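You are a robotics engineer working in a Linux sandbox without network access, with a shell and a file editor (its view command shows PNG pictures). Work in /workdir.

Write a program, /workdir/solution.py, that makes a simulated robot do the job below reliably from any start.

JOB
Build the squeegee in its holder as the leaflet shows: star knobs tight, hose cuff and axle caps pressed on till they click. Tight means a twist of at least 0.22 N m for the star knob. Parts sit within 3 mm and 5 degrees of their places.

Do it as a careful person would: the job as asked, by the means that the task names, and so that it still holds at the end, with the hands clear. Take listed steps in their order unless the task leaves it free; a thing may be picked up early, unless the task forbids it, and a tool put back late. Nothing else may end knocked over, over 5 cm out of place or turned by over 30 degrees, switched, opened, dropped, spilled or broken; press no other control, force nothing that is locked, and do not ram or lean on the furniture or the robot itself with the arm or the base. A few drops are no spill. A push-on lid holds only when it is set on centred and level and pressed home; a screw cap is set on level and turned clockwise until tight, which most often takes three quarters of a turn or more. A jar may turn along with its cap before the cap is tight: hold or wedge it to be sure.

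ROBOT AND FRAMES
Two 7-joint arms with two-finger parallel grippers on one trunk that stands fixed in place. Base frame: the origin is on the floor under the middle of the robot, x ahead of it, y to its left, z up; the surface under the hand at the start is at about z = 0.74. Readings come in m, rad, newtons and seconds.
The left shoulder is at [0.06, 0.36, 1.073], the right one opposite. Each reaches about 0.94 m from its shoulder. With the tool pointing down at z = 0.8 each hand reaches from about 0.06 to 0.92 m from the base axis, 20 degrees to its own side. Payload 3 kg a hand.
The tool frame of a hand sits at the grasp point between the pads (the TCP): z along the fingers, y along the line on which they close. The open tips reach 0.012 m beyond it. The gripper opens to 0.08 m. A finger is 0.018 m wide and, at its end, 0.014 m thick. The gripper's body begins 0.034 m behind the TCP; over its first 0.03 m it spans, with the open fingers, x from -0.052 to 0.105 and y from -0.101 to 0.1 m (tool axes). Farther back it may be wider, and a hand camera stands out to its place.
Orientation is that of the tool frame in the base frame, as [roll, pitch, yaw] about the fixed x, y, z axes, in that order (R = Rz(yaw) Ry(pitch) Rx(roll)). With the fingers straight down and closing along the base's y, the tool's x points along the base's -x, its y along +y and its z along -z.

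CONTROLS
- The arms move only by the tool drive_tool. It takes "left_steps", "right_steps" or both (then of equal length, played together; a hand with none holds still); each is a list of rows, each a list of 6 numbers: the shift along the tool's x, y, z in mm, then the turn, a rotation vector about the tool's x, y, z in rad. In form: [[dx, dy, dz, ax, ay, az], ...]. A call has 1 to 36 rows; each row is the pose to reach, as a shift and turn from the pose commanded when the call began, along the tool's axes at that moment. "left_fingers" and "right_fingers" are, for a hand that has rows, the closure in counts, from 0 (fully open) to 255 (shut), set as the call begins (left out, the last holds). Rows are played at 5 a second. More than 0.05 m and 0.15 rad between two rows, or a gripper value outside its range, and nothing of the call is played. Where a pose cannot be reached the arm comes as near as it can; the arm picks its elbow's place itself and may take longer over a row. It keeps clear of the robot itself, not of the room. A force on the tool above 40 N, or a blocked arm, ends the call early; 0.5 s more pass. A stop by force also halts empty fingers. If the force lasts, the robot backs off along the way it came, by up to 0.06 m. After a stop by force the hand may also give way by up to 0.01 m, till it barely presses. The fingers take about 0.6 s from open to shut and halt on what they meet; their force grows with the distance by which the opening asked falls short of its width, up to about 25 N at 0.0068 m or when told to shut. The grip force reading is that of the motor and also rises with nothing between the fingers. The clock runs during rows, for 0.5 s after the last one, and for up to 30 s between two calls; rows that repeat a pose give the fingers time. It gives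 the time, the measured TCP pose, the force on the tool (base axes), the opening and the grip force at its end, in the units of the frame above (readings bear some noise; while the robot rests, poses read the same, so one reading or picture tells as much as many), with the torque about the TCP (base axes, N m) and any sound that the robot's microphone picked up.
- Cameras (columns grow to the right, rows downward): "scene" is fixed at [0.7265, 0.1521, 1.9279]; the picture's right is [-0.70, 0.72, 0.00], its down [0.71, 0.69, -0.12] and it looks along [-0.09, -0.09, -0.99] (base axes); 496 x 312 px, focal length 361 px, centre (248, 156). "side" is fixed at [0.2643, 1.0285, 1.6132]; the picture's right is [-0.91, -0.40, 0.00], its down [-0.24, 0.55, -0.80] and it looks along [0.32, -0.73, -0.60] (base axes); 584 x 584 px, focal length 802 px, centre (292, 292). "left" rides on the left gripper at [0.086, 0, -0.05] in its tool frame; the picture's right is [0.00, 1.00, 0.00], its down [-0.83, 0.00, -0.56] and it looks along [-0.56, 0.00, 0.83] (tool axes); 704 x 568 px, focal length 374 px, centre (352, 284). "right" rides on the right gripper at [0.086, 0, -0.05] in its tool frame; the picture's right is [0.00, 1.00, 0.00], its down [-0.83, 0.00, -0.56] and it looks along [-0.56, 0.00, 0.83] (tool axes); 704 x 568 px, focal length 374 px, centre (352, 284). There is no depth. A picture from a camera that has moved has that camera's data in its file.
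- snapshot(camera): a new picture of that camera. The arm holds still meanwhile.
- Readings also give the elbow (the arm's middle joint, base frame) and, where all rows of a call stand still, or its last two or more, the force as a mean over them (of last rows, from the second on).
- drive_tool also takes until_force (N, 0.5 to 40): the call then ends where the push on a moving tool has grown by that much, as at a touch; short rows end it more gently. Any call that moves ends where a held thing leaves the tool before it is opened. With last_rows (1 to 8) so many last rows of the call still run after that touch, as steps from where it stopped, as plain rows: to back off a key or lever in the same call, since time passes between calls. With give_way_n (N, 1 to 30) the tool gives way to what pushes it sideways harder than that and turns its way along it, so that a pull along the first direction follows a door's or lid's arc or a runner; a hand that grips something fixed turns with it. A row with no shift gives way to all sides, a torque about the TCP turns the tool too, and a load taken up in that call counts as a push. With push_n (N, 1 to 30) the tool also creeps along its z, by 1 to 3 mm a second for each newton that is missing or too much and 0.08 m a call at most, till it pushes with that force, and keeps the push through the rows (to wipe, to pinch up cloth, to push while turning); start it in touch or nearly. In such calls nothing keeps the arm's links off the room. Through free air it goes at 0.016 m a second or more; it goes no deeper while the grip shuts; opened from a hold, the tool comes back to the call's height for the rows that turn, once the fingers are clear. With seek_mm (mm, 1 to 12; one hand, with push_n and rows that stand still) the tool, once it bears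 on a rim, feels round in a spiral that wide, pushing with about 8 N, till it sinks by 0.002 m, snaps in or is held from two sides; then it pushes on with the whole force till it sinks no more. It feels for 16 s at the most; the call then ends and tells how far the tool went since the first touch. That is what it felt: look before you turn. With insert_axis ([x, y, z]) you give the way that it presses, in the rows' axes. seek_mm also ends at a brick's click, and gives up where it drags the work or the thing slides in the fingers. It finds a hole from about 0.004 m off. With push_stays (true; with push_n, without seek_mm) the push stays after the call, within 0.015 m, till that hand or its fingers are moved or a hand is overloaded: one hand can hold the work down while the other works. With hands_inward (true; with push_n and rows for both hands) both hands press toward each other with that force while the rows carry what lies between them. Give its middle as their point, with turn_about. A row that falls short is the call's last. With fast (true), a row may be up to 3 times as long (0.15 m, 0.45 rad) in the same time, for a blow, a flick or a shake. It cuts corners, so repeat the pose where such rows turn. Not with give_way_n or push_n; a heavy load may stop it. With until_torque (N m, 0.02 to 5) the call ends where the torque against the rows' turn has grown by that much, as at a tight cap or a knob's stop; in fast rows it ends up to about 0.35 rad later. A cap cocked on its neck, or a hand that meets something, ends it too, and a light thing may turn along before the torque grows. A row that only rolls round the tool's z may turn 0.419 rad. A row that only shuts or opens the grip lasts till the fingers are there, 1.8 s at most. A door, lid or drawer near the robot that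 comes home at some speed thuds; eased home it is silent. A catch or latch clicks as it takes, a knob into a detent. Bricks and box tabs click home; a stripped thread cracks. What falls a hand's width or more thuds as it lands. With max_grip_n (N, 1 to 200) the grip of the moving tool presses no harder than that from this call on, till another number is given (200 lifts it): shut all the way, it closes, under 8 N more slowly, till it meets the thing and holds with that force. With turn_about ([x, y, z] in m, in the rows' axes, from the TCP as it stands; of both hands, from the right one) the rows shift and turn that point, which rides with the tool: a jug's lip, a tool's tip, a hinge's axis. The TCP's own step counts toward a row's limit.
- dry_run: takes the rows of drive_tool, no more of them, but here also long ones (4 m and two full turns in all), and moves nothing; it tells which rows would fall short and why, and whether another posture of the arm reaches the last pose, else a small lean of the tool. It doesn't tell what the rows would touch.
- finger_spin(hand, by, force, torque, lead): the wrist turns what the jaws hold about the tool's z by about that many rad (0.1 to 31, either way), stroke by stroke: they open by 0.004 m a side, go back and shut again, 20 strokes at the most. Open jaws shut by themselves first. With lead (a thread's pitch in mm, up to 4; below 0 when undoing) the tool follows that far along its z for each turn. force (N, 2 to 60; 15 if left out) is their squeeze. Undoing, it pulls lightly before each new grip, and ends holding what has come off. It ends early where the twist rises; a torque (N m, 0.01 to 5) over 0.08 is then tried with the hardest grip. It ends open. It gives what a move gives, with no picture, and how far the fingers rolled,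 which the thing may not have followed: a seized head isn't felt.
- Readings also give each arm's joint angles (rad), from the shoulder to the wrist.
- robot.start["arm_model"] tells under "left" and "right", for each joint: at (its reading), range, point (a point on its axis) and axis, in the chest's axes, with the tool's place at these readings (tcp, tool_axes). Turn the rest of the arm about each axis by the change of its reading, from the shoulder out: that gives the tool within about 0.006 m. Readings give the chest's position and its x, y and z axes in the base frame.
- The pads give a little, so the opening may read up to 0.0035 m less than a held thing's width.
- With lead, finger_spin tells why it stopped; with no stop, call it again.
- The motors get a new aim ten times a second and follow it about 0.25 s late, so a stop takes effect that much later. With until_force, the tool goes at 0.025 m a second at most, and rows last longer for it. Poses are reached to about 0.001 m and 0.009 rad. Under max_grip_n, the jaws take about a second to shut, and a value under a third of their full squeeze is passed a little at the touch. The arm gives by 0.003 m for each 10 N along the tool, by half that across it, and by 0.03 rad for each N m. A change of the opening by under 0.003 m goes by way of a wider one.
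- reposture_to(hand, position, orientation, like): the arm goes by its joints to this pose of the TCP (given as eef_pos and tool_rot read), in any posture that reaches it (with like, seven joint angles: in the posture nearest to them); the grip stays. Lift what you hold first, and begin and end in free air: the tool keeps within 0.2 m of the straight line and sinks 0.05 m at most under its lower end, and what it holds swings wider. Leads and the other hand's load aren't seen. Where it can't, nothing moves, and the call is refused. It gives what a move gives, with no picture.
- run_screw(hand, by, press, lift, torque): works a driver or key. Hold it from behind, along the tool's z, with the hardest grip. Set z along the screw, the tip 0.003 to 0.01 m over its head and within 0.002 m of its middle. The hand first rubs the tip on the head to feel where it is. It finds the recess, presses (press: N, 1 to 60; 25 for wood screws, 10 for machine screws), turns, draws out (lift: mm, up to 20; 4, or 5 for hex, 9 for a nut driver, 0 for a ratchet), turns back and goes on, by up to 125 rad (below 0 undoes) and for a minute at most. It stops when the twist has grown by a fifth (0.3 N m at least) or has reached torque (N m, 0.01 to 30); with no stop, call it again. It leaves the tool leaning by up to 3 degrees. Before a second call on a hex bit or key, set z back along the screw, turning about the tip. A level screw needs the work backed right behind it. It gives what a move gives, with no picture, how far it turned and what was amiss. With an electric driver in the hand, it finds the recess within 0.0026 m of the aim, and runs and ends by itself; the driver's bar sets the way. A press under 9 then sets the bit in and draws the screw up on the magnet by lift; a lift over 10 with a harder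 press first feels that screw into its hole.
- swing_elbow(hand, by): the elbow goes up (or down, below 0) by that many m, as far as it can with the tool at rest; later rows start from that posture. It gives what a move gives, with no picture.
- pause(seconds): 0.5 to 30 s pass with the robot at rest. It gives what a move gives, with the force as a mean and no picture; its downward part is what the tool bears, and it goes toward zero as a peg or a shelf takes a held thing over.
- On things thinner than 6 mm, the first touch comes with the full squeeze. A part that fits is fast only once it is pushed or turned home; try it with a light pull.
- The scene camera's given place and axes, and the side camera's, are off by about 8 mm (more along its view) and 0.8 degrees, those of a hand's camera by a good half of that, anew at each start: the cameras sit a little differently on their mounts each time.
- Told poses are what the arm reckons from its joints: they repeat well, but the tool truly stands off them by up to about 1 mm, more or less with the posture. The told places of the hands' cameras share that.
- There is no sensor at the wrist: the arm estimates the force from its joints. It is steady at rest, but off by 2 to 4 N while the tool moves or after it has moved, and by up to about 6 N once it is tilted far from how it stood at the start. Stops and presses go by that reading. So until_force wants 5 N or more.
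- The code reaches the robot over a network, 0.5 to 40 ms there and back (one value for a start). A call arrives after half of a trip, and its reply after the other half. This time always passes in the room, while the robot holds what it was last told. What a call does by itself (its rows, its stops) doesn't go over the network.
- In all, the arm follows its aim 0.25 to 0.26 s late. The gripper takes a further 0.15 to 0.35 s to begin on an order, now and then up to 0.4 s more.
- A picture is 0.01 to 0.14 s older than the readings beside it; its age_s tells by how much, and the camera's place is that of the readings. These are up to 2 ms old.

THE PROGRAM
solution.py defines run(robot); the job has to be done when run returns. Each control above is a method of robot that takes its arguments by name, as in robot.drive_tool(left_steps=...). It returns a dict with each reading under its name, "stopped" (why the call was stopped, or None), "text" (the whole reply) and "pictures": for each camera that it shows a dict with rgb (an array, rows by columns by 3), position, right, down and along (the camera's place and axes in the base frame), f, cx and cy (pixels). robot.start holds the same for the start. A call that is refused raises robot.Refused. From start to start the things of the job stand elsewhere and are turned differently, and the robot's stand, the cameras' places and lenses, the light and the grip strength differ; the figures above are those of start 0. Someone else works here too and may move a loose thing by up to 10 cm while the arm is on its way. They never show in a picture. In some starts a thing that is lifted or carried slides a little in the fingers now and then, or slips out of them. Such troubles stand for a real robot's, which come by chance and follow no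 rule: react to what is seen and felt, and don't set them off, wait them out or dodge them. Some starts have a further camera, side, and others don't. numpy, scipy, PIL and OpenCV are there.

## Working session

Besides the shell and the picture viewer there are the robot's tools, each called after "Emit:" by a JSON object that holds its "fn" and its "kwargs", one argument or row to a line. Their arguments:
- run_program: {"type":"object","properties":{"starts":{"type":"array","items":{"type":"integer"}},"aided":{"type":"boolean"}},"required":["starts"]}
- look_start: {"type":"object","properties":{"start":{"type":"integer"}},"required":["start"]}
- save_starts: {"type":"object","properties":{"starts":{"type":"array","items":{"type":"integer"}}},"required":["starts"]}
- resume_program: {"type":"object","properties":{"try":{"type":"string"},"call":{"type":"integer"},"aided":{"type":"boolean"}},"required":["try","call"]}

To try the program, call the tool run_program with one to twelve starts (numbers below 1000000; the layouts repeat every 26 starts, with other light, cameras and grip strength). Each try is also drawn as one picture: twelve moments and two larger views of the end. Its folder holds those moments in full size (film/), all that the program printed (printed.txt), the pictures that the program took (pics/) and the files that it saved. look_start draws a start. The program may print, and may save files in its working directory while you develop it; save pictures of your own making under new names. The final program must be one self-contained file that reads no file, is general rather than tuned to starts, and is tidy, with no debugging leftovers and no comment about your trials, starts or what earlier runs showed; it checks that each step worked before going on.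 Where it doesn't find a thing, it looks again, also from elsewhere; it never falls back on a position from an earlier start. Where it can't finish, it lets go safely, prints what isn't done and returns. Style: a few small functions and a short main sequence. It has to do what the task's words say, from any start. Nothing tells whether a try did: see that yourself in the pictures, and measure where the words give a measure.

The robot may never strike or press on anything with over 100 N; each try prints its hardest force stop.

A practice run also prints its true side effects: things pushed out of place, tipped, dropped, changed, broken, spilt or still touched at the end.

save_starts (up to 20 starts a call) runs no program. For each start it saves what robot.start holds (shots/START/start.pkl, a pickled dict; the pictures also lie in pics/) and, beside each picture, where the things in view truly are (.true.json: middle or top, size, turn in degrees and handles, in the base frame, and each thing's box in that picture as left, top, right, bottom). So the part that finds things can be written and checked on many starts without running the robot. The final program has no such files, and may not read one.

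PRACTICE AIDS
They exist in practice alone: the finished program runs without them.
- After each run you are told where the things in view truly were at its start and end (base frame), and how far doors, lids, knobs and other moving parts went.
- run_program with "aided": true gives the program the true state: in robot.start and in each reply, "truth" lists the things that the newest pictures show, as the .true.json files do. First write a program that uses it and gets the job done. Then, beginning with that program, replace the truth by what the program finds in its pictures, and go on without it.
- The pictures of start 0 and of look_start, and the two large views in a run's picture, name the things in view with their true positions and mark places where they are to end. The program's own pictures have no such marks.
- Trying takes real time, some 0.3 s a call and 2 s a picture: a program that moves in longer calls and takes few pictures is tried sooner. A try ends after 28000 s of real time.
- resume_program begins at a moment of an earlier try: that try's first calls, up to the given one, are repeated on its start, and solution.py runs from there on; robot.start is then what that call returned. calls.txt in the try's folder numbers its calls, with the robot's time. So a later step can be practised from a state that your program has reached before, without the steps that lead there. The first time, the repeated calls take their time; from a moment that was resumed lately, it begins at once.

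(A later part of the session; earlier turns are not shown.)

Emit:
{"fn": "run_program", "kwargs": {
  "starts": [114,109,104,105,110,113,118,119,122,124,90,97],
  "aided": true
}}

```text
start 114: the program ran to its end; ended at 387 s after 169 calls; force stops 0; side effects: wj sq notched on the floor; picture: runs/032_start114/film.png
truly, at the start (base frame, m): notched rubber strip middle [0.657, 0.05, 0.764], turned -90.0 degrees; plain rubber strip middle [0.588, 0.049, 0.764], turned -98.0 degrees; clamp cover middle [0.734, 0.048, 0.744], turned -91.0 degrees; thick washer middle [0.717, 0.559, 0.744], turned 165.0 degrees; thick washer middle [0.615, 0.42, 0.744], turned -21.0 degrees; thick washer middle [0.842, -0.274, 0.744], turned -118.0 degrees; thick washer middle [0.611, -0.399, 0.744], turned -4.0 degrees; flanged bush middle [0.708, 0.361, 0.75], turned -9.0 degrees; bumper wheel middle [0.703, 0.293, 0.748], turned -84.0 degrees; flanged bush middle [0.635, -0.165, 0.75], turned -85.0 degrees; bumper wheel middle [0.703, -0.199, 0.748], turned -91.0 degrees; neck seal middle [0.679, 0.465, 0.744], turned -163.0 degrees; debris grid middle [0.7, -0.364, 0.749], turned -105.0 degrees; star knob middle [0.878, 0.335, 0.753], turned 156.0 degrees; star knob middle [0.599, 0.286, 0.753], turned 18.0 degrees; star knob middle [0.616, -0.258, 0.753], turned 150.0 degrees
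truly, at the end (base frame, m): notched rubber strip middle [0.219, 0.771, 0.016], turned -61.0 degrees; plain rubber strip middle [0.796, 0.051, 0.777], turned -90.0 degrees; clamp cover middle [0.734, 0.048, 0.744], turned -91.0 degrees; thick washer middle [0.717, 0.559, 0.744], turned 165.0 degrees; thick washer middle [0.615, 0.42, 0.744], turned -21.0 degrees; thick washer middle [0.842, -0.274, 0.744], turned -118.0 degrees; thick washer middle [0.611, -0.399, 0.744], turned -4.0 degrees; flanged bush middle [0.708, 0.361, 0.75], turned -9.0 degrees; bumper wheel middle [0.703, 0.293, 0.748], turned -84.0 degrees; flanged bush middle [0.635, -0.165, 0.75], turned -85.0 degrees; bumper wheel middle [0.703, -0.199, 0.748], turned -91.0 degrees; neck seal middle [0.679, 0.465, 0.744], turned -163.0 degrees; debris grid middle [0.7, -0.364, 0.749], turned -105.0 degrees; star knob middle [0.878, 0.335, 0.753], turned 156.0 degrees; star knob middle [0.599, 0.286, 0.753], turned 18.0 degrees; star knob middle [0.616, -0.258, 0.753], turned 150.0 degrees
The squeegee is built.
real s 875 cpu 157

start 109: the program ran to its end; ended at 429 s after 165 calls; force stops 0; side effects: none; picture: runs/032_start109/film.png
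truly, at the start (base frame, m): notched rubber strip middle [0.65, 0.165, 0.764], turned -90.0 degrees; plain rubber strip middle [0.592, 0.145, 0.764], turned -88.0 degrees; clamp cover middle [0.732, 0.158, 0.744], turned -93.0 degrees; thick washer middle [0.846, 0.579, 0.744], turned 55.0 degrees; thick washer middle [0.717, 0.372, 0.744], turned -4.0 degrees; thick washer middle [0.575, -0.34, 0.744], turned 97.0 degrees; thick washer middle [0.589, -0.271, 0.744], turned -34.0 degrees; flanged bush middle [0.758, 0.523, 0.75], turned 117.0 degrees; bumper wheel middle [0.739, 0.455, 0.748], turned 32.0 degrees; flanged bush middle [0.689, -0.299, 0.75], turned -168.0 degrees; bumper wheel middle [0.691, -0.215, 0.748], turned 121.0 degrees; neck seal middle [0.633, 0.469, 0.744], turned -77.0 degrees; debris grid middle [0.714, -0.066, 0.749], turned -179.0 degrees; star knob middle [0.9, 0.537, 0.753], turned 90.0 degrees; star knob middle [0.664, 0.573, 0.753], turned 1.0 degrees; star knob middle [0.653, -0.09, 0.753], turned 147.0 degrees
truly, at the end (base frame, m): notched rubber strip middle [0.838, 0.15, 0.777], turned -90.0 degrees; plain rubber strip middle [0.911, 0.137, 0.756], turned -88.0 degrees; clamp cover middle [0.732, 0.158, 0.744], turned -93.0 degrees; thick washer middle [0.846, 0.579, 0.744], turned 55.0 degrees; thick washer middle [0.717, 0.372, 0.744], turned -4.0 degrees; thick washer middle [0.575, -0.34, 0.744], turned 97.0 degrees; thick washer middle [0.589, -0.271, 0.744], turned -34.0 degrees; flanged bush middle [0.758, 0.523, 0.75], turned 117.0 degrees; bumper wheel middle [0.739, 0.455, 0.748], turned 32.0 degrees; flanged bush middle [0.689, -0.299, 0.75], turned -168.0 degrees; bumper wheel middle [0.691, -0.215, 0.748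], turned 121.0 degrees; neck seal middle [0.633, 0.469, 0.744], turned -77.0 degrees; debris grid middle [0.714, -0.066, 0.749], turned -179.0 degrees; star knob middle [0.9, 0.537, 0.753], turned 90.0 degrees; star knob middle [0.664, 0.573, 0.753], turned 1.0 degrees; star knob middle [0.653, -0.09, 0.753], turned 147.0 degrees
The squeegee is built.
real s 977 cpu 195

start 104: the program ran to its end; ended at 295 s after 129 calls; force stops 0; side effects: none; picture: runs/032_start104/film.png
truly, at the start (base frame, m): notched rubber strip middle [0.657, -0.05, 0.764], turned -90.0 degrees; plain rubber strip middle [0.597, -0.077, 0.764], turned -86.0 degrees; clamp cover middle [0.72, -0.05, 0.744], turned -90.0 degrees; thick washer middle [0.884, 0.318, 0.744], turned 49.0 degrees; thick washer middle [0.691, 0.377, 0.744], turned 38.0 degrees; thick washer middle [0.739, -0.286, 0.744], turned 111.0 degrees; thick washer middle [0.674, -0.349, 0.744], turned 84.0 degrees; flanged bush middle [0.67, 0.206, 0.75], turned 164.0 degrees; bumper wheel middle [0.689, 0.285, 0.748], turned 15.0 degrees; flanged bush middle [0.69, -0.4, 0.75], turned 142.0 degrees; bumper wheel middle [0.717, -0.593, 0.748], turned -27.0 degrees; neck seal middle [0.623, 0.431, 0.744], turned 15.0 degrees; debris grid middle [0.785, -0.259, 0.749], turned 41.0 degrees; star knob middle [0.721, 0.207, 0.753], turned -178.0 degrees; star knob middle [0.889, 0.221, 0.753], turned 33.0 degrees; star knob middle [0.765, -0.351, 0.753], turned -51.0 degrees
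truly, at the end (base frame, m): notched rubber strip middle [0.84, -0.05, 0.777], turned -90.0 degrees; plain rubber strip middle [0.795, -0.049, 0.777], turned -90.0 degrees; clamp cover middle [0.72, -0.05, 0.744], turned -90.0 degrees; thick washer middle [0.884, 0.318, 0.744], turned 49.0 degrees; thick washer middle [0.691, 0.377, 0.744], turned 38.0 degrees; thick washer middle [0.739, -0.286, 0.744], turned 111.0 degrees; thick washer middle [0.674, -0.349, 0.744], turned 84.0 degrees; flanged bush middle [0.67, 0.206, 0.75], turned 164.0 degrees; bumper wheel middle [0.689, 0.285, 0.748], turned 15.0 degrees; flanged bush middle [0.69, -0.4, 0.75], turned 142.0 degrees; bumper wheel middle [0.717, -0.593, 0.748], turned -27.0 degrees; neck seal middle [0.623, 0.431, 0.744], turned 15.0 degrees; debris grid middle [0.785, -0.259, 0.749], turned 41.0 degrees; star knob middle [0.721, 0.207, 0.753], turned -178.0 degrees; star knob middle [0.889, 0.221, 0.753], turned 33.0 degrees; star knob middle [0.765, -0.351, 0.753], turned -51.0 degrees
The squeegee is built.
real s 600 cpu 72

start 105: the program ran to its end; ended at 331 s after 141 calls; force stops 0; side effects: none; picture: runs/032_start105/film.png
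truly, at the start (base frame, m): notched rubber strip middle [0.657, -0.077, 0.764], turned -90.0 degrees; plain rubber strip middle [0.602, -0.032, 0.764], turned -89.0 degrees; clamp cover middle [0.733, -0.053, 0.744], turned -89.0 degrees; thick washer middle [0.625, 0.424, 0.744], turned 2.0 degrees; thick washer middle [0.683, 0.204, 0.744], turned 137.0 degrees; thick washer middle [0.777, -0.271, 0.744], turned -158.0 degrees; thick washer middle [0.676, -0.482, 0.744], turned 13.0 degrees; flanged bush middle [0.652, 0.484, 0.75], turned -83.0 degrees; bumper wheel middle [0.762, 0.2, 0.748], turned 156.0 degrees; flanged bush middle [0.861, -0.319, 0.75], turned 39.0 degrees; bumper wheel middle [0.669, -0.398, 0.748], turned -109.0 degrees; neck seal middle [0.641, 0.276, 0.744], turned 59.0 degrees; debris grid middle [0.83, -0.427, 0.749], turned 103.0 degrees; star knob middle [0.626, 0.207, 0.753], turned -76.0 degrees; star knob middle [0.724, 0.29, 0.753], turned 113.0 degrees; star knob middle [0.725, -0.304, 0.753], turned -93.0 degrees
truly, at the end (base frame, m): notched rubber strip middle [0.839, -0.051, 0.777], turned -90.0 degrees; plain rubber strip middle [0.795, -0.05, 0.777], turned -90.0 degrees; clamp cover middle [0.733, -0.053, 0.744], turned -89.0 degrees; thick washer middle [0.625, 0.424, 0.744], turned 2.0 degrees; thick washer middle [0.683, 0.204, 0.744], turned 137.0 degrees; thick washer middle [0.777, -0.271, 0.744], turned -158.0 degrees; thick washer middle [0.676, -0.482, 0.744], turned 13.0 degrees; flanged bush middle [0.652, 0.484, 0.75], turned -83.0 degrees; bumper wheel middle [0.762, 0.2, 0.748], turned 156.0 degrees; flanged bush middle [0.861, -0.319, 0.75], turned 39.0 degrees; bumper wheel middle [0.669, -0.398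, 0.748], turned -109.0 degrees; neck seal middle [0.641, 0.276, 0.744], turned 59.0 degrees; debris grid middle [0.83, -0.427, 0.749], turned 103.0 degrees; star knob middle [0.626, 0.207, 0.753], turned -76.0 degrees; star knob middle [0.724, 0.29, 0.753], turned 113.0 degrees; star knob middle [0.725, -0.304, 0.753], turned -93.0 degrees
The squeegee is built.
real s 704 cpu 86

start 110: the program ran to its end; ended at 295 s after 128 calls; force stops 0; side effects: none; picture: runs/032_start110/film.png
truly, at the start (base frame, m): notched rubber strip middle [0.657, -0.05, 0.764], turned -90.0 degrees; plain rubber strip middle [0.595, -0.014, 0.764], turned -87.0 degrees; clamp cover middle [0.738, -0.101, 0.744], turned -87.0 degrees; thick washer middle [0.873, 0.298, 0.744], turned 22.0 degrees; thick washer middle [0.691, 0.285, 0.744], turned 141.0 degrees; thick washer middle [0.696, -0.309, 0.744], turned -10.0 degrees; thick washer middle [0.889, -0.301, 0.744], turned -24.0 degrees; flanged bush middle [0.668, 0.398, 0.75], turned -179.0 degrees; bumper wheel middle [0.809, 0.215, 0.748], turned 153.0 degrees; flanged bush middle [0.599, -0.241, 0.75], turned -167.0 degrees; bumper wheel middle [0.84, -0.428, 0.748], turned 111.0 degrees; neck seal middle [0.606, 0.41, 0.744], turned 139.0 degrees; debris grid middle [0.645, -0.26, 0.749], turned -139.0 degrees; star knob middle [0.828, 0.395, 0.753], turned -174.0 degrees; star knob middle [0.692, 0.223, 0.753], turned -19.0 degrees; star knob middle [0.662, -0.403, 0.753], turned 35.0 degrees
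truly, at the end (base frame, m): notched rubber strip middle [0.84, -0.049, 0.777], turned -90.0 degrees; plain rubber strip middle [0.796, -0.049, 0.777], turned -90.0 degrees; clamp cover middle [0.738, -0.101, 0.744], turned -87.0 degrees; thick washer middle [0.873, 0.298, 0.744], turned 22.0 degrees; thick washer middle [0.691, 0.285, 0.744], turned 141.0 degrees; thick washer middle [0.696, -0.309, 0.744], turned -10.0 degrees; thick washer middle [0.889, -0.301, 0.744], turned -24.0 degrees; flanged bush middle [0.668, 0.398, 0.75], turned -179.0 degrees; bumper wheel middle [0.809, 0.215, 0.748], turned 153.0 degrees; flanged bush middle [0.599, -0.241, 0.75], turned -167.0 degrees; bumper wheel middle [0.84, -0.428, 0.748], turned 111.0 degrees; neck seal middle [0.606, 0.41, 0.744], turned 139.0 degrees; debris grid middle [0.645, -0.26, 0.749], turned -139.0 degrees; star knob middle [0.828, 0.395, 0.753], turned -174.0 degrees; star knob middle [0.692, 0.223, 0.753], turned -19.0 degrees; star knob middle [0.662, -0.403, 0.753], turned 35.0 degrees
The squeegee is built.
real s 632 cpu 76

start 113: the program ran to its end; ended at 294 s after 127 calls; force stops 0; side effects: none; picture: runs/032_start113/film.png
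truly, at the start (base frame, m): notched rubber strip middle [0.657, 0.05, 0.764], turned -90.0 degrees; plain rubber strip middle [0.612, 0.05, 0.764], turned -90.0 degrees; clamp cover middle [0.72, 0.05, 0.744], turned -90.0 degrees; thick washer middle [0.771, 0.346, 0.744], turned 119.0 degrees; thick washer middle [0.611, 0.365, 0.744], turned -86.0 degrees; thick washer middle [0.565, -0.105, 0.744], turned -48.0 degrees; thick washer middle [0.587, -0.176, 0.744], turned -15.0 degrees; flanged bush middle [0.837, 0.543, 0.75], turned 48.0 degrees; bumper wheel middle [0.602, 0.521, 0.748], turned -24.0 degrees; flanged bush middle [0.802, -0.179, 0.75], turned -68.0 degrees; bumper wheel middle [0.616, -0.297, 0.748], turned 73.0 degrees; neck seal middle [0.726, 0.462, 0.744], turned 85.0 degrees; debris grid middle [0.842, -0.25, 0.749], turned 95.0 degrees; star knob middle [0.939, 0.343, 0.753], turned -49.0 degrees; star knob middle [0.688, 0.276, 0.753], turned -32.0 degrees; star knob middle [0.697, -0.156, 0.753], turned -85.0 degrees
truly, at the end (base frame, m): notched rubber strip middle [0.84, 0.051, 0.777], turned -90.0 degrees; plain rubber strip middle [0.796, 0.05, 0.777], turned -90.0 degrees; clamp cover middle [0.72, 0.05, 0.744], turned -90.0 degrees; thick washer middle [0.771, 0.346, 0.744], turned 119.0 degrees; thick washer middle [0.611, 0.365, 0.744], turned -86.0 degrees; thick washer middle [0.565, -0.105, 0.744], turned -48.0 degrees; thick washer middle [0.587, -0.176, 0.744], turned -15.0 degrees; flanged bush middle [0.837, 0.543, 0.75], turned 48.0 degrees; bumper wheel middle [0.602, 0.521, 0.748], turned -24.0 degrees; flanged bush middle [0.802, -0.179, 0.75], turned -68.0 degrees; bumper wheel middle [0.616, -0.297,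 0.748], turned 73.0 degrees; neck seal middle [0.726, 0.462, 0.744], turned 85.0 degrees; debris grid middle [0.842, -0.25, 0.749], turned 95.0 degrees; star knob middle [0.939, 0.343, 0.753], turned -49.0 degrees; star knob middle [0.688, 0.276, 0.753], turned -32.0 degrees; star knob middle [0.697, -0.156, 0.753], turned -85.0 degrees
The squeegee is built.
real s 635 cpu 79

start 118: the program ran to its end; ended at 300 s after 125 calls; force stops 0; side effects: none; picture: runs/032_start118/film.png
truly, at the start (base frame, m): notched rubber strip middle [0.655, 0.063, 0.764], turned -90.0 degrees; plain rubber strip middle [0.595, 0.055, 0.764], turned -87.0 degrees; clamp cover middle [0.731, 0.041, 0.744], turned -91.0 degrees; thick washer middle [0.881, 0.316, 0.744], turned 23.0 degrees; thick washer middle [0.765, 0.272, 0.744], turned 125.0 degrees; thick washer middle [0.719, -0.42, 0.744], turned -83.0 degrees; thick washer middle [0.673, -0.353, 0.744], turned -149.0 degrees; flanged bush middle [0.815, 0.312, 0.75], turned 137.0 degrees; bumper wheel middle [0.67, 0.317, 0.748], turned -5.0 degrees; flanged bush middle [0.728, -0.303, 0.75], turned 145.0 degrees; bumper wheel middle [0.875, -0.282, 0.748], turned -70.0 degrees; neck seal middle [0.76, 0.566, 0.744], turned -2.0 degrees; debris grid middle [0.603, -0.355, 0.749], turned -62.0 degrees; star knob middle [0.75, 0.353, 0.753], turned -168.0 degrees; star knob middle [0.731, 0.422, 0.753], turned 86.0 degrees; star knob middle [0.788, -0.283, 0.753], turned 47.0 degrees
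truly, at the end (base frame, m): notched rubber strip middle [0.839, 0.051, 0.777], turned -90.0 degrees; plain rubber strip middle [0.795, 0.051, 0.777], turned -90.0 degrees; clamp cover middle [0.731, 0.041, 0.744], turned -91.0 degrees; thick washer middle [0.881, 0.316, 0.744], turned 23.0 degrees; thick washer middle [0.765, 0.272, 0.744], turned 125.0 degrees; thick washer middle [0.719, -0.42, 0.744], turned -83.0 degrees; thick washer middle [0.673, -0.353, 0.744], turned -149.0 degrees; flanged bush middle [0.815, 0.312, 0.75], turned 137.0 degrees; bumper wheel middle [0.67, 0.317, 0.748], turned -5.0 degrees; flanged bush middle [0.728, -0.303, 0.75], turned 145.0 degrees; bumper wheel middle [0.875, -0.282, 0.748], turned -70.0 degrees; neck seal middle [0.76, 0.566, 0.744], turned -2.0 degrees; debris grid middle [0.603, -0.355, 0.749], turned -62.0 degrees; star knob middle [0.75, 0.353, 0.753], turned -168.0 degrees; star knob middle [0.731, 0.422, 0.753], turned 86.0 degrees; star knob middle [0.788, -0.283, 0.753], turned 47.0 degrees
The squeegee is built.
real s 663 cpu 85

start 119: the program ran to its end; ended at 322 s after 141 calls; force stops 0; side effects: none; picture: runs/032_start119/film.png
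truly, at the start (base frame, m): notched rubber strip middle [0.657, -0.05, 0.764], turned -90.0 degrees; plain rubber strip middle [0.612, -0.05, 0.764], turned -90.0 degrees; clamp cover middle [0.737, -0.03, 0.744], turned -91.0 degrees; thick washer middle [0.617, 0.212, 0.744], turned 110.0 degrees; thick washer middle [0.592, 0.406, 0.744], turned 104.0 degrees; thick washer middle [0.729, -0.313, 0.744], turned 173.0 degrees; thick washer middle [0.734, -0.269, 0.744], turned -113.0 degrees; flanged bush middle [0.672, 0.299, 0.75], turned 53.0 degrees; bumper wheel middle [0.691, 0.22, 0.748], turned -66.0 degrees; flanged bush middle [0.566, -0.159, 0.75], turned 15.0 degrees; bumper wheel middle [0.92, -0.305, 0.748], turned -96.0 degrees; neck seal middle [0.724, 0.387, 0.744], turned 31.0 degrees; debris grid middle [0.614, -0.549, 0.749], turned 79.0 degrees; star knob middle [0.832, 0.247, 0.753], turned 30.0 degrees; star knob middle [0.861, 0.328, 0.753], turned -110.0 degrees; star knob middle [0.668, -0.385, 0.753], turned 106.0 degrees
truly, at the end (base frame, m): notched rubber strip middle [0.839, -0.049, 0.777], turned -90.0 degrees; plain rubber strip middle [0.795, -0.049, 0.777], turned -90.0 degrees; clamp cover middle [0.737, -0.03, 0.744], turned -91.0 degrees; thick washer middle [0.617, 0.212, 0.744], turned 110.0 degrees; thick washer middle [0.592, 0.406, 0.744], turned 104.0 degrees; thick washer middle [0.729, -0.313, 0.744], turned 173.0 degrees; thick washer middle [0.734, -0.269, 0.744], turned -113.0 degrees; flanged bush middle [0.672, 0.299, 0.75], turned 53.0 degrees; bumper wheel middle [0.691, 0.22, 0.748], turned -66.0 degrees; flanged bush middle [0.566, -0.159, 0.75], turned 15.0 degrees; bumper wheel middle [0.92,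 -0.305, 0.748], turned -96.0 degrees; neck seal middle [0.724, 0.387, 0.744], turned 31.0 degrees; debris grid middle [0.614, -0.549, 0.749], turned 79.0 degrees; star knob middle [0.832, 0.247, 0.753], turned 30.0 degrees; star knob middle [0.861, 0.328, 0.753], turned -110.0 degrees; star knob middle [0.668, -0.385, 0.753], turned 106.0 degrees
The squeegee is built.
real s 662 cpu 80

start 122: the program ran to its end; ended at 402 s after 148 calls; force stops 0; side effects: none; picture: runs/032_start122/film.png
truly, at the start (base frame, m): notched rubber strip middle [0.655, 0.063, 0.764], turned -89.0 degrees; plain rubber strip middle [0.575, 0.063, 0.764], turned -90.0 degrees; clamp cover middle [0.72, 0.05, 0.744], turned -90.0 degrees; thick washer middle [0.786, 0.387, 0.744], turned 4.0 degrees; thick washer middle [0.645, 0.408, 0.744], turned -180.0 degrees; thick washer middle [0.632, -0.141, 0.744], turned 76.0 degrees; thick washer middle [0.621, -0.215, 0.744], turned 22.0 degrees; flanged bush middle [0.751, 0.581, 0.75], turned -173.0 degrees; bumper wheel middle [0.841, 0.303, 0.748], turned -133.0 degrees; flanged bush middle [0.642, -0.39, 0.75], turned 119.0 degrees; bumper wheel middle [0.721, -0.259, 0.748], turned -158.0 degrees; neck seal middle [0.74, 0.312, 0.744], turned -92.0 degrees; debris grid middle [0.77, -0.151, 0.749], turned 174.0 degrees; star knob middle [0.713, 0.252, 0.753], turned 8.0 degrees; star knob middle [0.623, 0.348, 0.753], turned 84.0 degrees; star knob middle [0.687, -0.164, 0.753], turned -29.0 degrees
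truly, at the end (base frame, m): notched rubber strip middle [0.84, 0.05, 0.777], turned -90.0 degrees; plain rubber strip middle [0.746, 0.053, 0.761], turned -89.0 degrees; clamp cover middle [0.72, 0.05, 0.744], turned -90.0 degrees; thick washer middle [0.786, 0.387, 0.744], turned 4.0 degrees; thick washer middle [0.645, 0.408, 0.744], turned -180.0 degrees; thick washer middle [0.632, -0.141, 0.744], turned 76.0 degrees; thick washer middle [0.621, -0.215, 0.744], turned 22.0 degrees; flanged bush middle [0.751, 0.581, 0.75], turned -173.0 degrees; bumper wheel middle [0.841, 0.303, 0.748], turned -133.0 degrees; flanged bush middle [0.642, -0.39, 0.75], turned 119.0 degrees; bumper wheel middle [0.721, -0.259, 0.748], turned -158.0 degrees; neck seal middle [0.74, 0.312, 0.744], turned -92.0 degrees; debris grid middle [0.77, -0.151, 0.749], turned 174.0 degrees; star knob middle [0.713, 0.252, 0.753], turned 8.0 degrees; star knob middle [0.623, 0.348, 0.753], turned 84.0 degrees; star knob middle [0.687, -0.164, 0.753], turned -29.0 degrees
The squeegee is built.
real s 921 cpu 176

start 124: the program ran to its end; ended at 448 s after 190 calls; force stops 0; side effects: wj sq notched on the floor; picture: runs/032_start124/film.png
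truly, at the start (base frame, m): notched rubber strip middle [0.657, 0.05, 0.764], turned -90.0 degrees; plain rubber strip middle [0.612, 0.05, 0.764], turned -90.0 degrees; clamp cover middle [0.732, 0.097, 0.744], turned -91.0 degrees; thick washer middle [0.564, 0.071, 0.744], turned 113.0 degrees; thick washer middle [0.73, 0.457, 0.744], turned 158.0 degrees; thick washer middle [0.831, -0.235, 0.744], turned 62.0 degrees; thick washer middle [0.769, -0.121, 0.744], turned 128.0 degrees; flanged bush middle [0.658, 0.291, 0.75], turned 158.0 degrees; bumper wheel middle [0.866, 0.323, 0.748], turned 94.0 degrees; flanged bush middle [0.596, -0.394, 0.75], turned -109.0 degrees; bumper wheel middle [0.634, -0.282, 0.748], turned -148.0 degrees; neck seal middle [0.707, 0.356, 0.744], turned 47.0 degrees; debris grid middle [0.654, -0.39, 0.749], turned -110.0 degrees; star knob middle [0.935, 0.394, 0.753], turned 62.0 degrees; star knob middle [0.604, 0.548, 0.753], turned -3.0 degrees; star knob middle [0.927, -0.262, 0.753], turned 121.0 degrees
truly, at the end (base frame, m): notched rubber strip middle [0.468, -0.341, 0.016], turned 108.0 degrees; plain rubber strip middle [0.796, 0.051, 0.777], turned -90.0 degrees; clamp cover middle [0.732, 0.097, 0.744], turned -91.0 degrees; thick washer middle [0.561, 0.069, 0.744], turned 113.0 degrees; thick washer middle [0.73, 0.457, 0.744], turned 158.0 degrees; thick washer middle [0.831, -0.235, 0.744], turned 62.0 degrees; thick washer middle [0.769, -0.121, 0.744], turned 128.0 degrees; flanged bush middle [0.658, 0.291, 0.75], turned 158.0 degrees; bumper wheel middle [0.866, 0.323, 0.748], turned 94.0 degrees; flanged bush middle [0.596, -0.394, 0.75], turned -109.0 degrees; bumper wheel middle [0.634, -0.282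, 0.748], turned -148.0 degrees; neck seal middle [0.707, 0.356, 0.744], turned 47.0 degrees; debris grid middle [0.654, -0.39, 0.749], turned -110.0 degrees; star knob middle [0.935, 0.394, 0.753], turned 62.0 degrees; star knob middle [0.604, 0.548, 0.753], turned -3.0 degrees; star knob middle [0.927, -0.262, 0.753], turned 121.0 degrees
The squeegee is built.
real s 1001 cpu 192

start 90: the program ran to its end; ended at 352 s after 128 calls; force stops 0; side effects: none; picture: runs/032_start90/film.png
truly, at the start (base frame, m): notched rubber strip middle [0.707, 0.05, 0.764], turned -90.0 degrees; plain rubber strip middle [0.639, 0.037, 0.764], turned -88.0 degrees; clamp cover middle [0.779, 0.048, 0.744], turned -89.0 degrees; thick washer middle [0.828, 0.319, 0.744], turned -8.0 degrees; thick washer middle [0.834, 0.381, 0.744], turned 23.0 degrees; thick washer middle [0.707, -0.518, 0.744], turned 178.0 degrees; thick washer middle [0.658, -0.407, 0.744], turned -120.0 degrees; flanged bush middle [0.873, 0.446, 0.75], turned -38.0 degrees; bumper wheel middle [0.756, 0.333, 0.748], turned 22.0 degrees; flanged bush middle [0.684, -0.338, 0.75], turned -159.0 degrees; bumper wheel middle [0.881, -0.455, 0.748], turned 100.0 degrees; neck seal middle [0.781, 0.451, 0.744], turned 35.0 degrees; debris grid middle [0.766, -0.303, 0.749], turned -121.0 degrees; star knob middle [0.656, 0.367, 0.753], turned 106.0 degrees; star knob middle [0.664, 0.261, 0.753], turned 71.0 degrees; star knob middle [0.761, -0.197, 0.753], turned -49.0 degrees
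truly, at the end (base frame, m): notched rubber strip middle [0.648, 0.06, 0.756], turned -111.0 degrees; plain rubber strip middle [0.677, 0.042, 0.758], turned -106.0 degrees; clamp cover middle [0.779, 0.048, 0.744], turned -89.0 degrees; thick washer middle [0.828, 0.319, 0.744], turned -8.0 degrees; thick washer middle [0.834, 0.381, 0.744], turned 23.0 degrees; thick washer middle [0.707, -0.518, 0.744], turned 178.0 degrees; thick washer middle [0.658, -0.407, 0.744], turned -120.0 degrees; flanged bush middle [0.873, 0.446, 0.75], turned -38.0 degrees; bumper wheel middle [0.756, 0.333, 0.748], turned 22.0 degrees; flanged bush middle [0.684, -0.338, 0.75], turned -159.0 degrees; bumper wheel middle [0.881, -0.455, 0.748], turned 100.0 degrees; neck seal middle [0.781, 0.451, 0.744], turned 35.0 degrees; debris grid middle [0.766, -0.303, 0.749], turned -121.0 degrees; star knob middle [0.656, 0.367, 0.753], turned 106.0 degrees; star knob middle [0.664, 0.261, 0.753], turned 71.0 degrees; star knob middle [0.761, -0.197, 0.753], turned -49.0 degrees
The squeegee is built.
real s 831 cpu 161

start 97: the program ran to its end; ended at 490 s after 172 calls; force stops 0; side effects: none; picture: runs/032_start97/film.png
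truly, at the start (base frame, m): notched rubber strip middle [0.707, 0.0, 0.764], turned -90.0 degrees; plain rubber strip middle [0.662, 0.0, 0.764], turned -90.0 degrees; clamp cover middle [0.792, -0.012, 0.744], turned -91.0 degrees; thick washer middle [0.756, 0.204, 0.744], turned -135.0 degrees; thick washer middle [0.838, 0.382, 0.744], turned -62.0 degrees; thick washer middle [0.62, -0.048, 0.744], turned 6.0 degrees; thick washer middle [0.764, -0.339, 0.744], turned -95.0 degrees; flanged bush middle [0.666, 0.257, 0.75], turned -110.0 degrees; bumper wheel middle [0.772, 0.296, 0.748], turned 1.0 degrees; flanged bush middle [0.639, -0.388, 0.75], turned -84.0 degrees; bumper wheel middle [0.697, -0.509, 0.748], turned 20.0 degrees; neck seal middle [0.708, 0.387, 0.744], turned 62.0 degrees; debris grid middle [0.824, -0.441, 0.749], turned 10.0 degrees; star knob middle [0.871, 0.299, 0.753], turned -17.0 degrees; star knob middle [0.896, 0.367, 0.753], turned -139.0 degrees; star knob middle [0.706, -0.38, 0.753], turned 92.0 degrees
truly, at the end (base frame, m): notched rubber strip middle [0.679, 0.001, 0.756], turned -102.0 degrees; plain rubber strip middle [0.68, 0.0, 0.763], turned -100.0 degrees; clamp cover middle [0.792, -0.012, 0.744], turned -91.0 degrees; thick washer middle [0.756, 0.204, 0.744], turned -135.0 degrees; thick washer middle [0.838, 0.382, 0.744], turned -62.0 degrees; thick washer middle [0.62, -0.048, 0.744], turned 6.0 degrees; thick washer middle [0.764, -0.339, 0.744], turned -95.0 degrees; flanged bush middle [0.666, 0.257, 0.75], turned -110.0 degrees; bumper wheel middle [0.772, 0.296, 0.748], turned 1.0 degrees; flanged bush middle [0.639, -0.388, 0.75], turned -84.0 degrees; bumper wheel middle [0.697, -0.509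, 0.748], turned 20.0 degrees; neck seal middle [0.708, 0.387, 0.744], turned 62.0 degrees; debris grid middle [0.824, -0.441, 0.749], turned 10.0 degrees; star knob middle [0.871, 0.299, 0.753], turned -17.0 degrees; star knob middle [0.896, 0.367, 0.753], turned -139.0 degrees; star knob middle [0.706, -0.38, 0.753], turned 92.0 degrees
The squeegee is built.
real s 1056 cpu 215
```

```bash
cd /workdir; for s in 114 109 122 124 90 97; do echo == $s; grep "PRINT Setb\|TROUBLE\|FALLEN\|LIFT\|GAVE" runs/032_start$s/trace.txt | sed -E 's/^\[[0-9]+ (c[0-9]+ v[0-9]+) [0-9]+\]/\1/; s/ rubber strip//; s/PRINT Setback://; s/np.float64//; s/ x \[[^]]*\]//' | cut -c1-170 | awk '{k=$3 $4 $6 $7} k!=p[NR%3]{print} {p[NR%3]=k}' | head -${N:-16}; done
```

```text
== 114
c49 v17 TROUBLE plain 0.35 [] [('notched', [0.657, 0.05, 0.764], -90.0, 0), ('plain r', [0.678, 0.045, 0.781], -97.0, 77)]
c50 v17  dropped on purpose.
c58 v21 FALLEN plain 0.73 [0.678 0.046 0.783] z [ 0.97 -0.1   0.23] [('clamp', 0.46), ('notch', 0.76)]
c58 v21 LIFT 0.73 [0.6778 0.0456 0.7832] [ 0.97 -0.1   0.23] 3.27 ('right', [5.4, -100.5, 24.5], (0.069))
c61 v22 LIFT 0.76 [0.6784 0.0462 0.7837] [ 0.97 -0.1   0.22] 3.27 ('right', [5.4, -100.5, 24.5], (0.069))
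c95 v27 TROUBLE notched 0.1 [] [('notched', [0.219, 0.771, 0.016], -61.0, 86), ('plain r', [0.796, 0.051, 0.777], -90.0, 0)]
c96 v27  dropped on purpose.
c109 v34 FALLEN notched 0.0 [0.01  0.    0.024] z [0. 0. 1.] [('clamp', 0.64)]
c117 v38  the notched was not found.
c126 v44 FALLEN notched 0.0 [0.01  0.    0.024] z [0. 0. 1.] [('clamp', 0.66)]
c134 v48  the notched was not found.
c143 v54 FALLEN notched 0.0 [0.01  0.    0.024] z [0. 0. 1.] [('clamp', 0.71)]
c151 v58  the notched was not found.
c160 v64 FALLEN notched 0.0 [0.01  0.    0.024] z [0. 0. 1.] [('clamp', 0.84)]
c168 v68  the notched was not found.
c168 v68 GAVE UP notched
== 109
c49 v17 TROUBLE plain 0.3 [] [('notched', [0.649, 0.165, 0.764], -90.0, 0), ('plain r', [0.658, 0.148, 0.773], -89.0, 0)]
c50 v17  dropped on purpose.
c61 v23 FALLEN plain 0.71 [0.656 0.15  0.779] z [0. 0. 1.] [('notch', 0.78), ('clamp', 0.81)]
c61 v23 LIFT 0.71 [0.6561 0.1505 0.7792] [0. 0. 1.] -0.1 ('left', [8.4, 100.0, 49.5], 0.0296)
c63 v24 LIFT 0.73 [0.6557 0.149  0.7721] [0.01 0.01 1.  ] inf None
c63 v24  the hands can't get at the plain.
c68 v26 FALLEN notched 0.76 [0.647 0.165 0.764] z [0. 0. 1.] [('clamp', 0.81), ('plain', 0.42)]
c68 v26 LIFT 0.76 [0.6472 0.1653 0.7643] [0. 0. 1.] inf None
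c78 v33 FALLEN plain 0.65 [0.656 0.146 0.779] z [0. 0. 1.] [('notch', 0.77), ('clamp', 0.84)]
c78 v33 LIFT 0.65 [0.656  0.146  0.7794] [0. 0. 1.] -0.1 ('left', [8.4, 100.0, 49.5], 0.0296)
c80 v34 LIFT 0.73 [0.6557 0.1491 0.7719] [0.02 0.01 1.  ] 0.6 ('left', [5.4, 80.0, 52.5], 0.0296)
c86 v35  the plain has slid in the fingers.
c97 v38 FALLEN plain 0.69 [0.592 0.184 0.776] z [0. 0. 1.] [('clamp', 0.84)]
c97 v38 LIFT 0.69 [0.5922 0.1836 0.776 ] [0. 0. 1.] -0.1 ('left', [8.4, 100.0, 49.5], 0.0296)
c99 v39 LIFT 0.65 [0.5929 0.1821 0.7724] [0.01 0.01 1.  ] -0.1 ('left', [8.4, 100.0, 49.5], 0.0296)
c105 v40  the plain has slid in the fingers.
== 122
c49 v17 TROUBLE plain 0.95 [] [('notched', [0.655, 0.063, 0.764], -89.0, 0), ('plain r', [0.745, 0.054, 0.761], -90.0, 71)]
c50 v17  dropped on purpose.
c57 v20 FALLEN plain 0.8 [0.744 0.054 0.76 ] z [-0.94  0.01  0.34] [('clamp', 0.75), ('notch', 0.53)]
c57 v20 LIFT 0.8 [0.7444 0.0539 0.76  ] [-0.94  0.01  0.34] inf None
c57 v20  the hands can't get at the plain.
c64 v25 FALLEN notched 0.8 [0.652 0.063 0.764] z [0. 0. 1.] [('clamp', 0.75), ('plain', 0.76)]
c76 v27 TROUBLE notched 0.2 [] [('notched', [0.667, 0.062, 0.761], -87.0, 101), ('plain r', [0.746, 0.053, 0.761], -89.0, 71)]
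c77 v27  dropped on purpose.
c85 v31 FALLEN notched 0.78 [0.667 0.062 0.76 ] z [-0.98 -0.04 -0.19] [('plain', 0.85)]
c85 v31 LIFT 0.78 [0.6666 0.0623 0.7597] [-0.98 -0.04 -0.19] 3.67 ('left', [15.1, 119.4, 24.5], (0.069))
c87 v32 LIFT 0.73 [0.6677 0.061  0.7596] [-0.98 -0.04 -0.18] 3.57 ('left', [11.4, 99.5, 24.5], (0.059000000000000004))
c135 v42  the plain was not found.
c138 v44 FALLEN plain 0.82 [0.745 0.054 0.76 ] z [-0.94 -0.02  0.33] []
c138 v44 LIFT 0.82 [0.7445 0.054  0.7598] [-0.94 -0.02  0.33] inf None
c138 v44  the hands can't get at the plain.
c141 v46 LIFT 0.79 [0.7446 0.054  0.7597] [-0.94 -0.02  0.33] inf None
== 124
c49 v17 TROUBLE plain 0.5 [] [('notched', [0.657, 0.05, 0.764], -90.0, 0), ('plain r', [0.708, 0.05, 0.771], -88.0, 9)]
c50 v17  dropped on purpose.
c57 v20 FALLEN plain 0.73 [0.708 0.052 0.768] z [0. 0. 1.] [('notch', 0.42)]
c61 v22  the plain is not where it was.
c69 v26 FALLEN plain 0.75 [0.701 0.048 0.776] z [ 0.34 -0.04  0.94] [('clamp', 0.57), ('notch', 0.42)]
c69 v26 LIFT 0.75 [0.7011 0.0478 0.7759] [ 0.34 -0.04  0.94] 0.3 ('left', [12.1, 120.0, 49.5], 0.0296)
c71 v27 LIFT 0.28 [0.7014 0.0464 0.7729] [ 0.34 -0.04  0.94] 0.3 ('left', [12.1, 120.0, 49.5], 0.0296)
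c77 v28  the plain has slid in the fingers.
c90 v32 FALLEN plain 0.76 [0.597 0.082 0.755] z [0. 0. 1.] [('clamp', 0.86), ('notch', 0.46)]
c90 v32 LIFT 0.76 [0.5975 0.0825 0.7553] [0. 0. 1.] -0.1 ('left', [8.4, 100.0, 49.5], 0.0296)
c92 v33 LIFT 0.7 [0.603  0.0832 0.7619] [0.   0.01 1.  ] -0.1 ('left', [8.4, 100.0, 49.5], 0.0296)
c116 v37 TROUBLE notched 0.0 [] [('notched', [0.468, -0.341, 0.016], 108.0, 86), ('plain r', [0.796, 0.051, 0.777], -90.0, 0)]
c117 v37  dropped on purpose.
c130 v44 FALLEN notched 0.0 [0.01  0.    0.024] z [0. 0. 1.] [('clamp', 0.8)]
c138 v48  the notched was not found.
c147 v54 FALLEN notched 0.0 [0.01  0.    0.024] z [0. 0. 1.] [('clamp', 0.8)]
== 90
c49 v17 TROUBLE plain 0.5 [] [('notched', [0.672, 0.05, 0.756], -93.0, 86), ('plain r', [0.71, 0.041, 0.758], -86.0, 80)]
c50 v17  dropped on purpose.
c58 v21 FALLEN plain 0.81 [0.708 0.041 0.756] z [-0.98 -0.07  0.18] [('clamp', 0.43), ('notch', 0.77)]
c58 v21 LIFT 0.81 [0.7083 0.0409 0.7561] [-0.98 -0.07  0.18] inf None
c58 v21  the hands can't get at the plain.
c62 v24 FALLEN notched 0.76 [0.671 0.056 0.753] z [-1.    0.03  0.07] [('clamp', 0.44), ('plain', 0.76)]
c62 v24 LIFT 0.76 [0.6713 0.0565 0.7525] [-1.    0.03  0.07] inf None
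c66 v27 FALLEN plain 0.82 [0.708 0.041 0.756] z [-0.98 -0.07  0.18] [('clamp', 0.44), ('notch', 0.8)]
c66 v27 LIFT 0.82 [0.7083 0.041  0.7562] [-0.98 -0.07  0.18] inf None
c70 v30 FALLEN notched 0.83 [0.671 0.049 0.754] z [-1.    0.05  0.07] [('clamp', 0.46), ('plain', 0.75)]
c70 v30 LIFT 0.83 [0.6713 0.0491 0.754 ] [-1.    0.05  0.07] inf None
c70 v30 GAVE UP plain
c76 v33  the notched was not found.
c79 v35 FALLEN notched 0.76 [0.671 0.05  0.754] z [-1.    0.05  0.07] [('clamp', 0.39)]
c79 v35 LIFT 0.76 [0.6713 0.0501 0.7536] [-1.    0.05  0.07] 3.67 ('left', [15.1, 119.4, 24.5], (0.069))
c81 v36 LIFT 0.7 [0.6717 0.0494 0.7555] [-1.    0.05  0.06] 3.27 ('left', [11.4, 99.5, 24.5], (0.069))
== 97
c44 v17  the fingers missed the plain.
c49 v19 FALLEN plain 0.72 [ 0.676 -0.025  0.762] z [0. 0. 1.] [('clamp', 0.88), ('notch', 0.65)]
c61 v21 TROUBLE plain 0.3 [] [('notched', [0.676, 0.001, 0.756], -98.0, 86), ('plain r', [0.699, -0.018, 0.759], -93.0, 80)]
c62 v21  dropped on purpose.
c70 v25 FALLEN plain 0.82 [ 0.698 -0.018  0.757] z [-0.98  0.04  0.18] [('clamp', 0.85), ('notch', 0.89)]
c70 v25 LIFT 0.82 [ 0.6977 -0.0178  0.7572] [-0.98  0.04  0.18] inf None
c70 v25  the hands can't get at the plain.
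c74 v28 FALLEN notched 0.88 [0.675 0.003 0.753] z [-0.99  0.13  0.08] [('clamp', 0.84), ('plain', 0.86)]
c74 v28 LIFT 0.88 [0.6754 0.0031 0.7533] [-0.99  0.13  0.08] inf None
c78 v31 FALLEN plain 0.83 [ 0.697 -0.018  0.757] z [-0.98  0.04  0.17] [('clamp', 0.81), ('notch', 0.86)]
c78 v31 LIFT 0.83 [ 0.6974 -0.0177  0.7573] [-0.98  0.04  0.17] 3.67 ('left', [15.3, 98.8, 24.5], (0.069))
c80 v32 LIFT 0.86 [ 0.6986 -0.0186  0.7579] [-0.98  0.04  0.17] 3.67 ('left', [15.1, 119.4, 24.5], (0.069))
c104 v36  the plain was not found.
c104 v36 GAVE UP plain
c110 v39  the notched was not found.
c116 v43 FALLEN notched 0.73 [0.679 0.001 0.766] z [-0.85  0.05  0.52] [('clamp', 0.84)]
```

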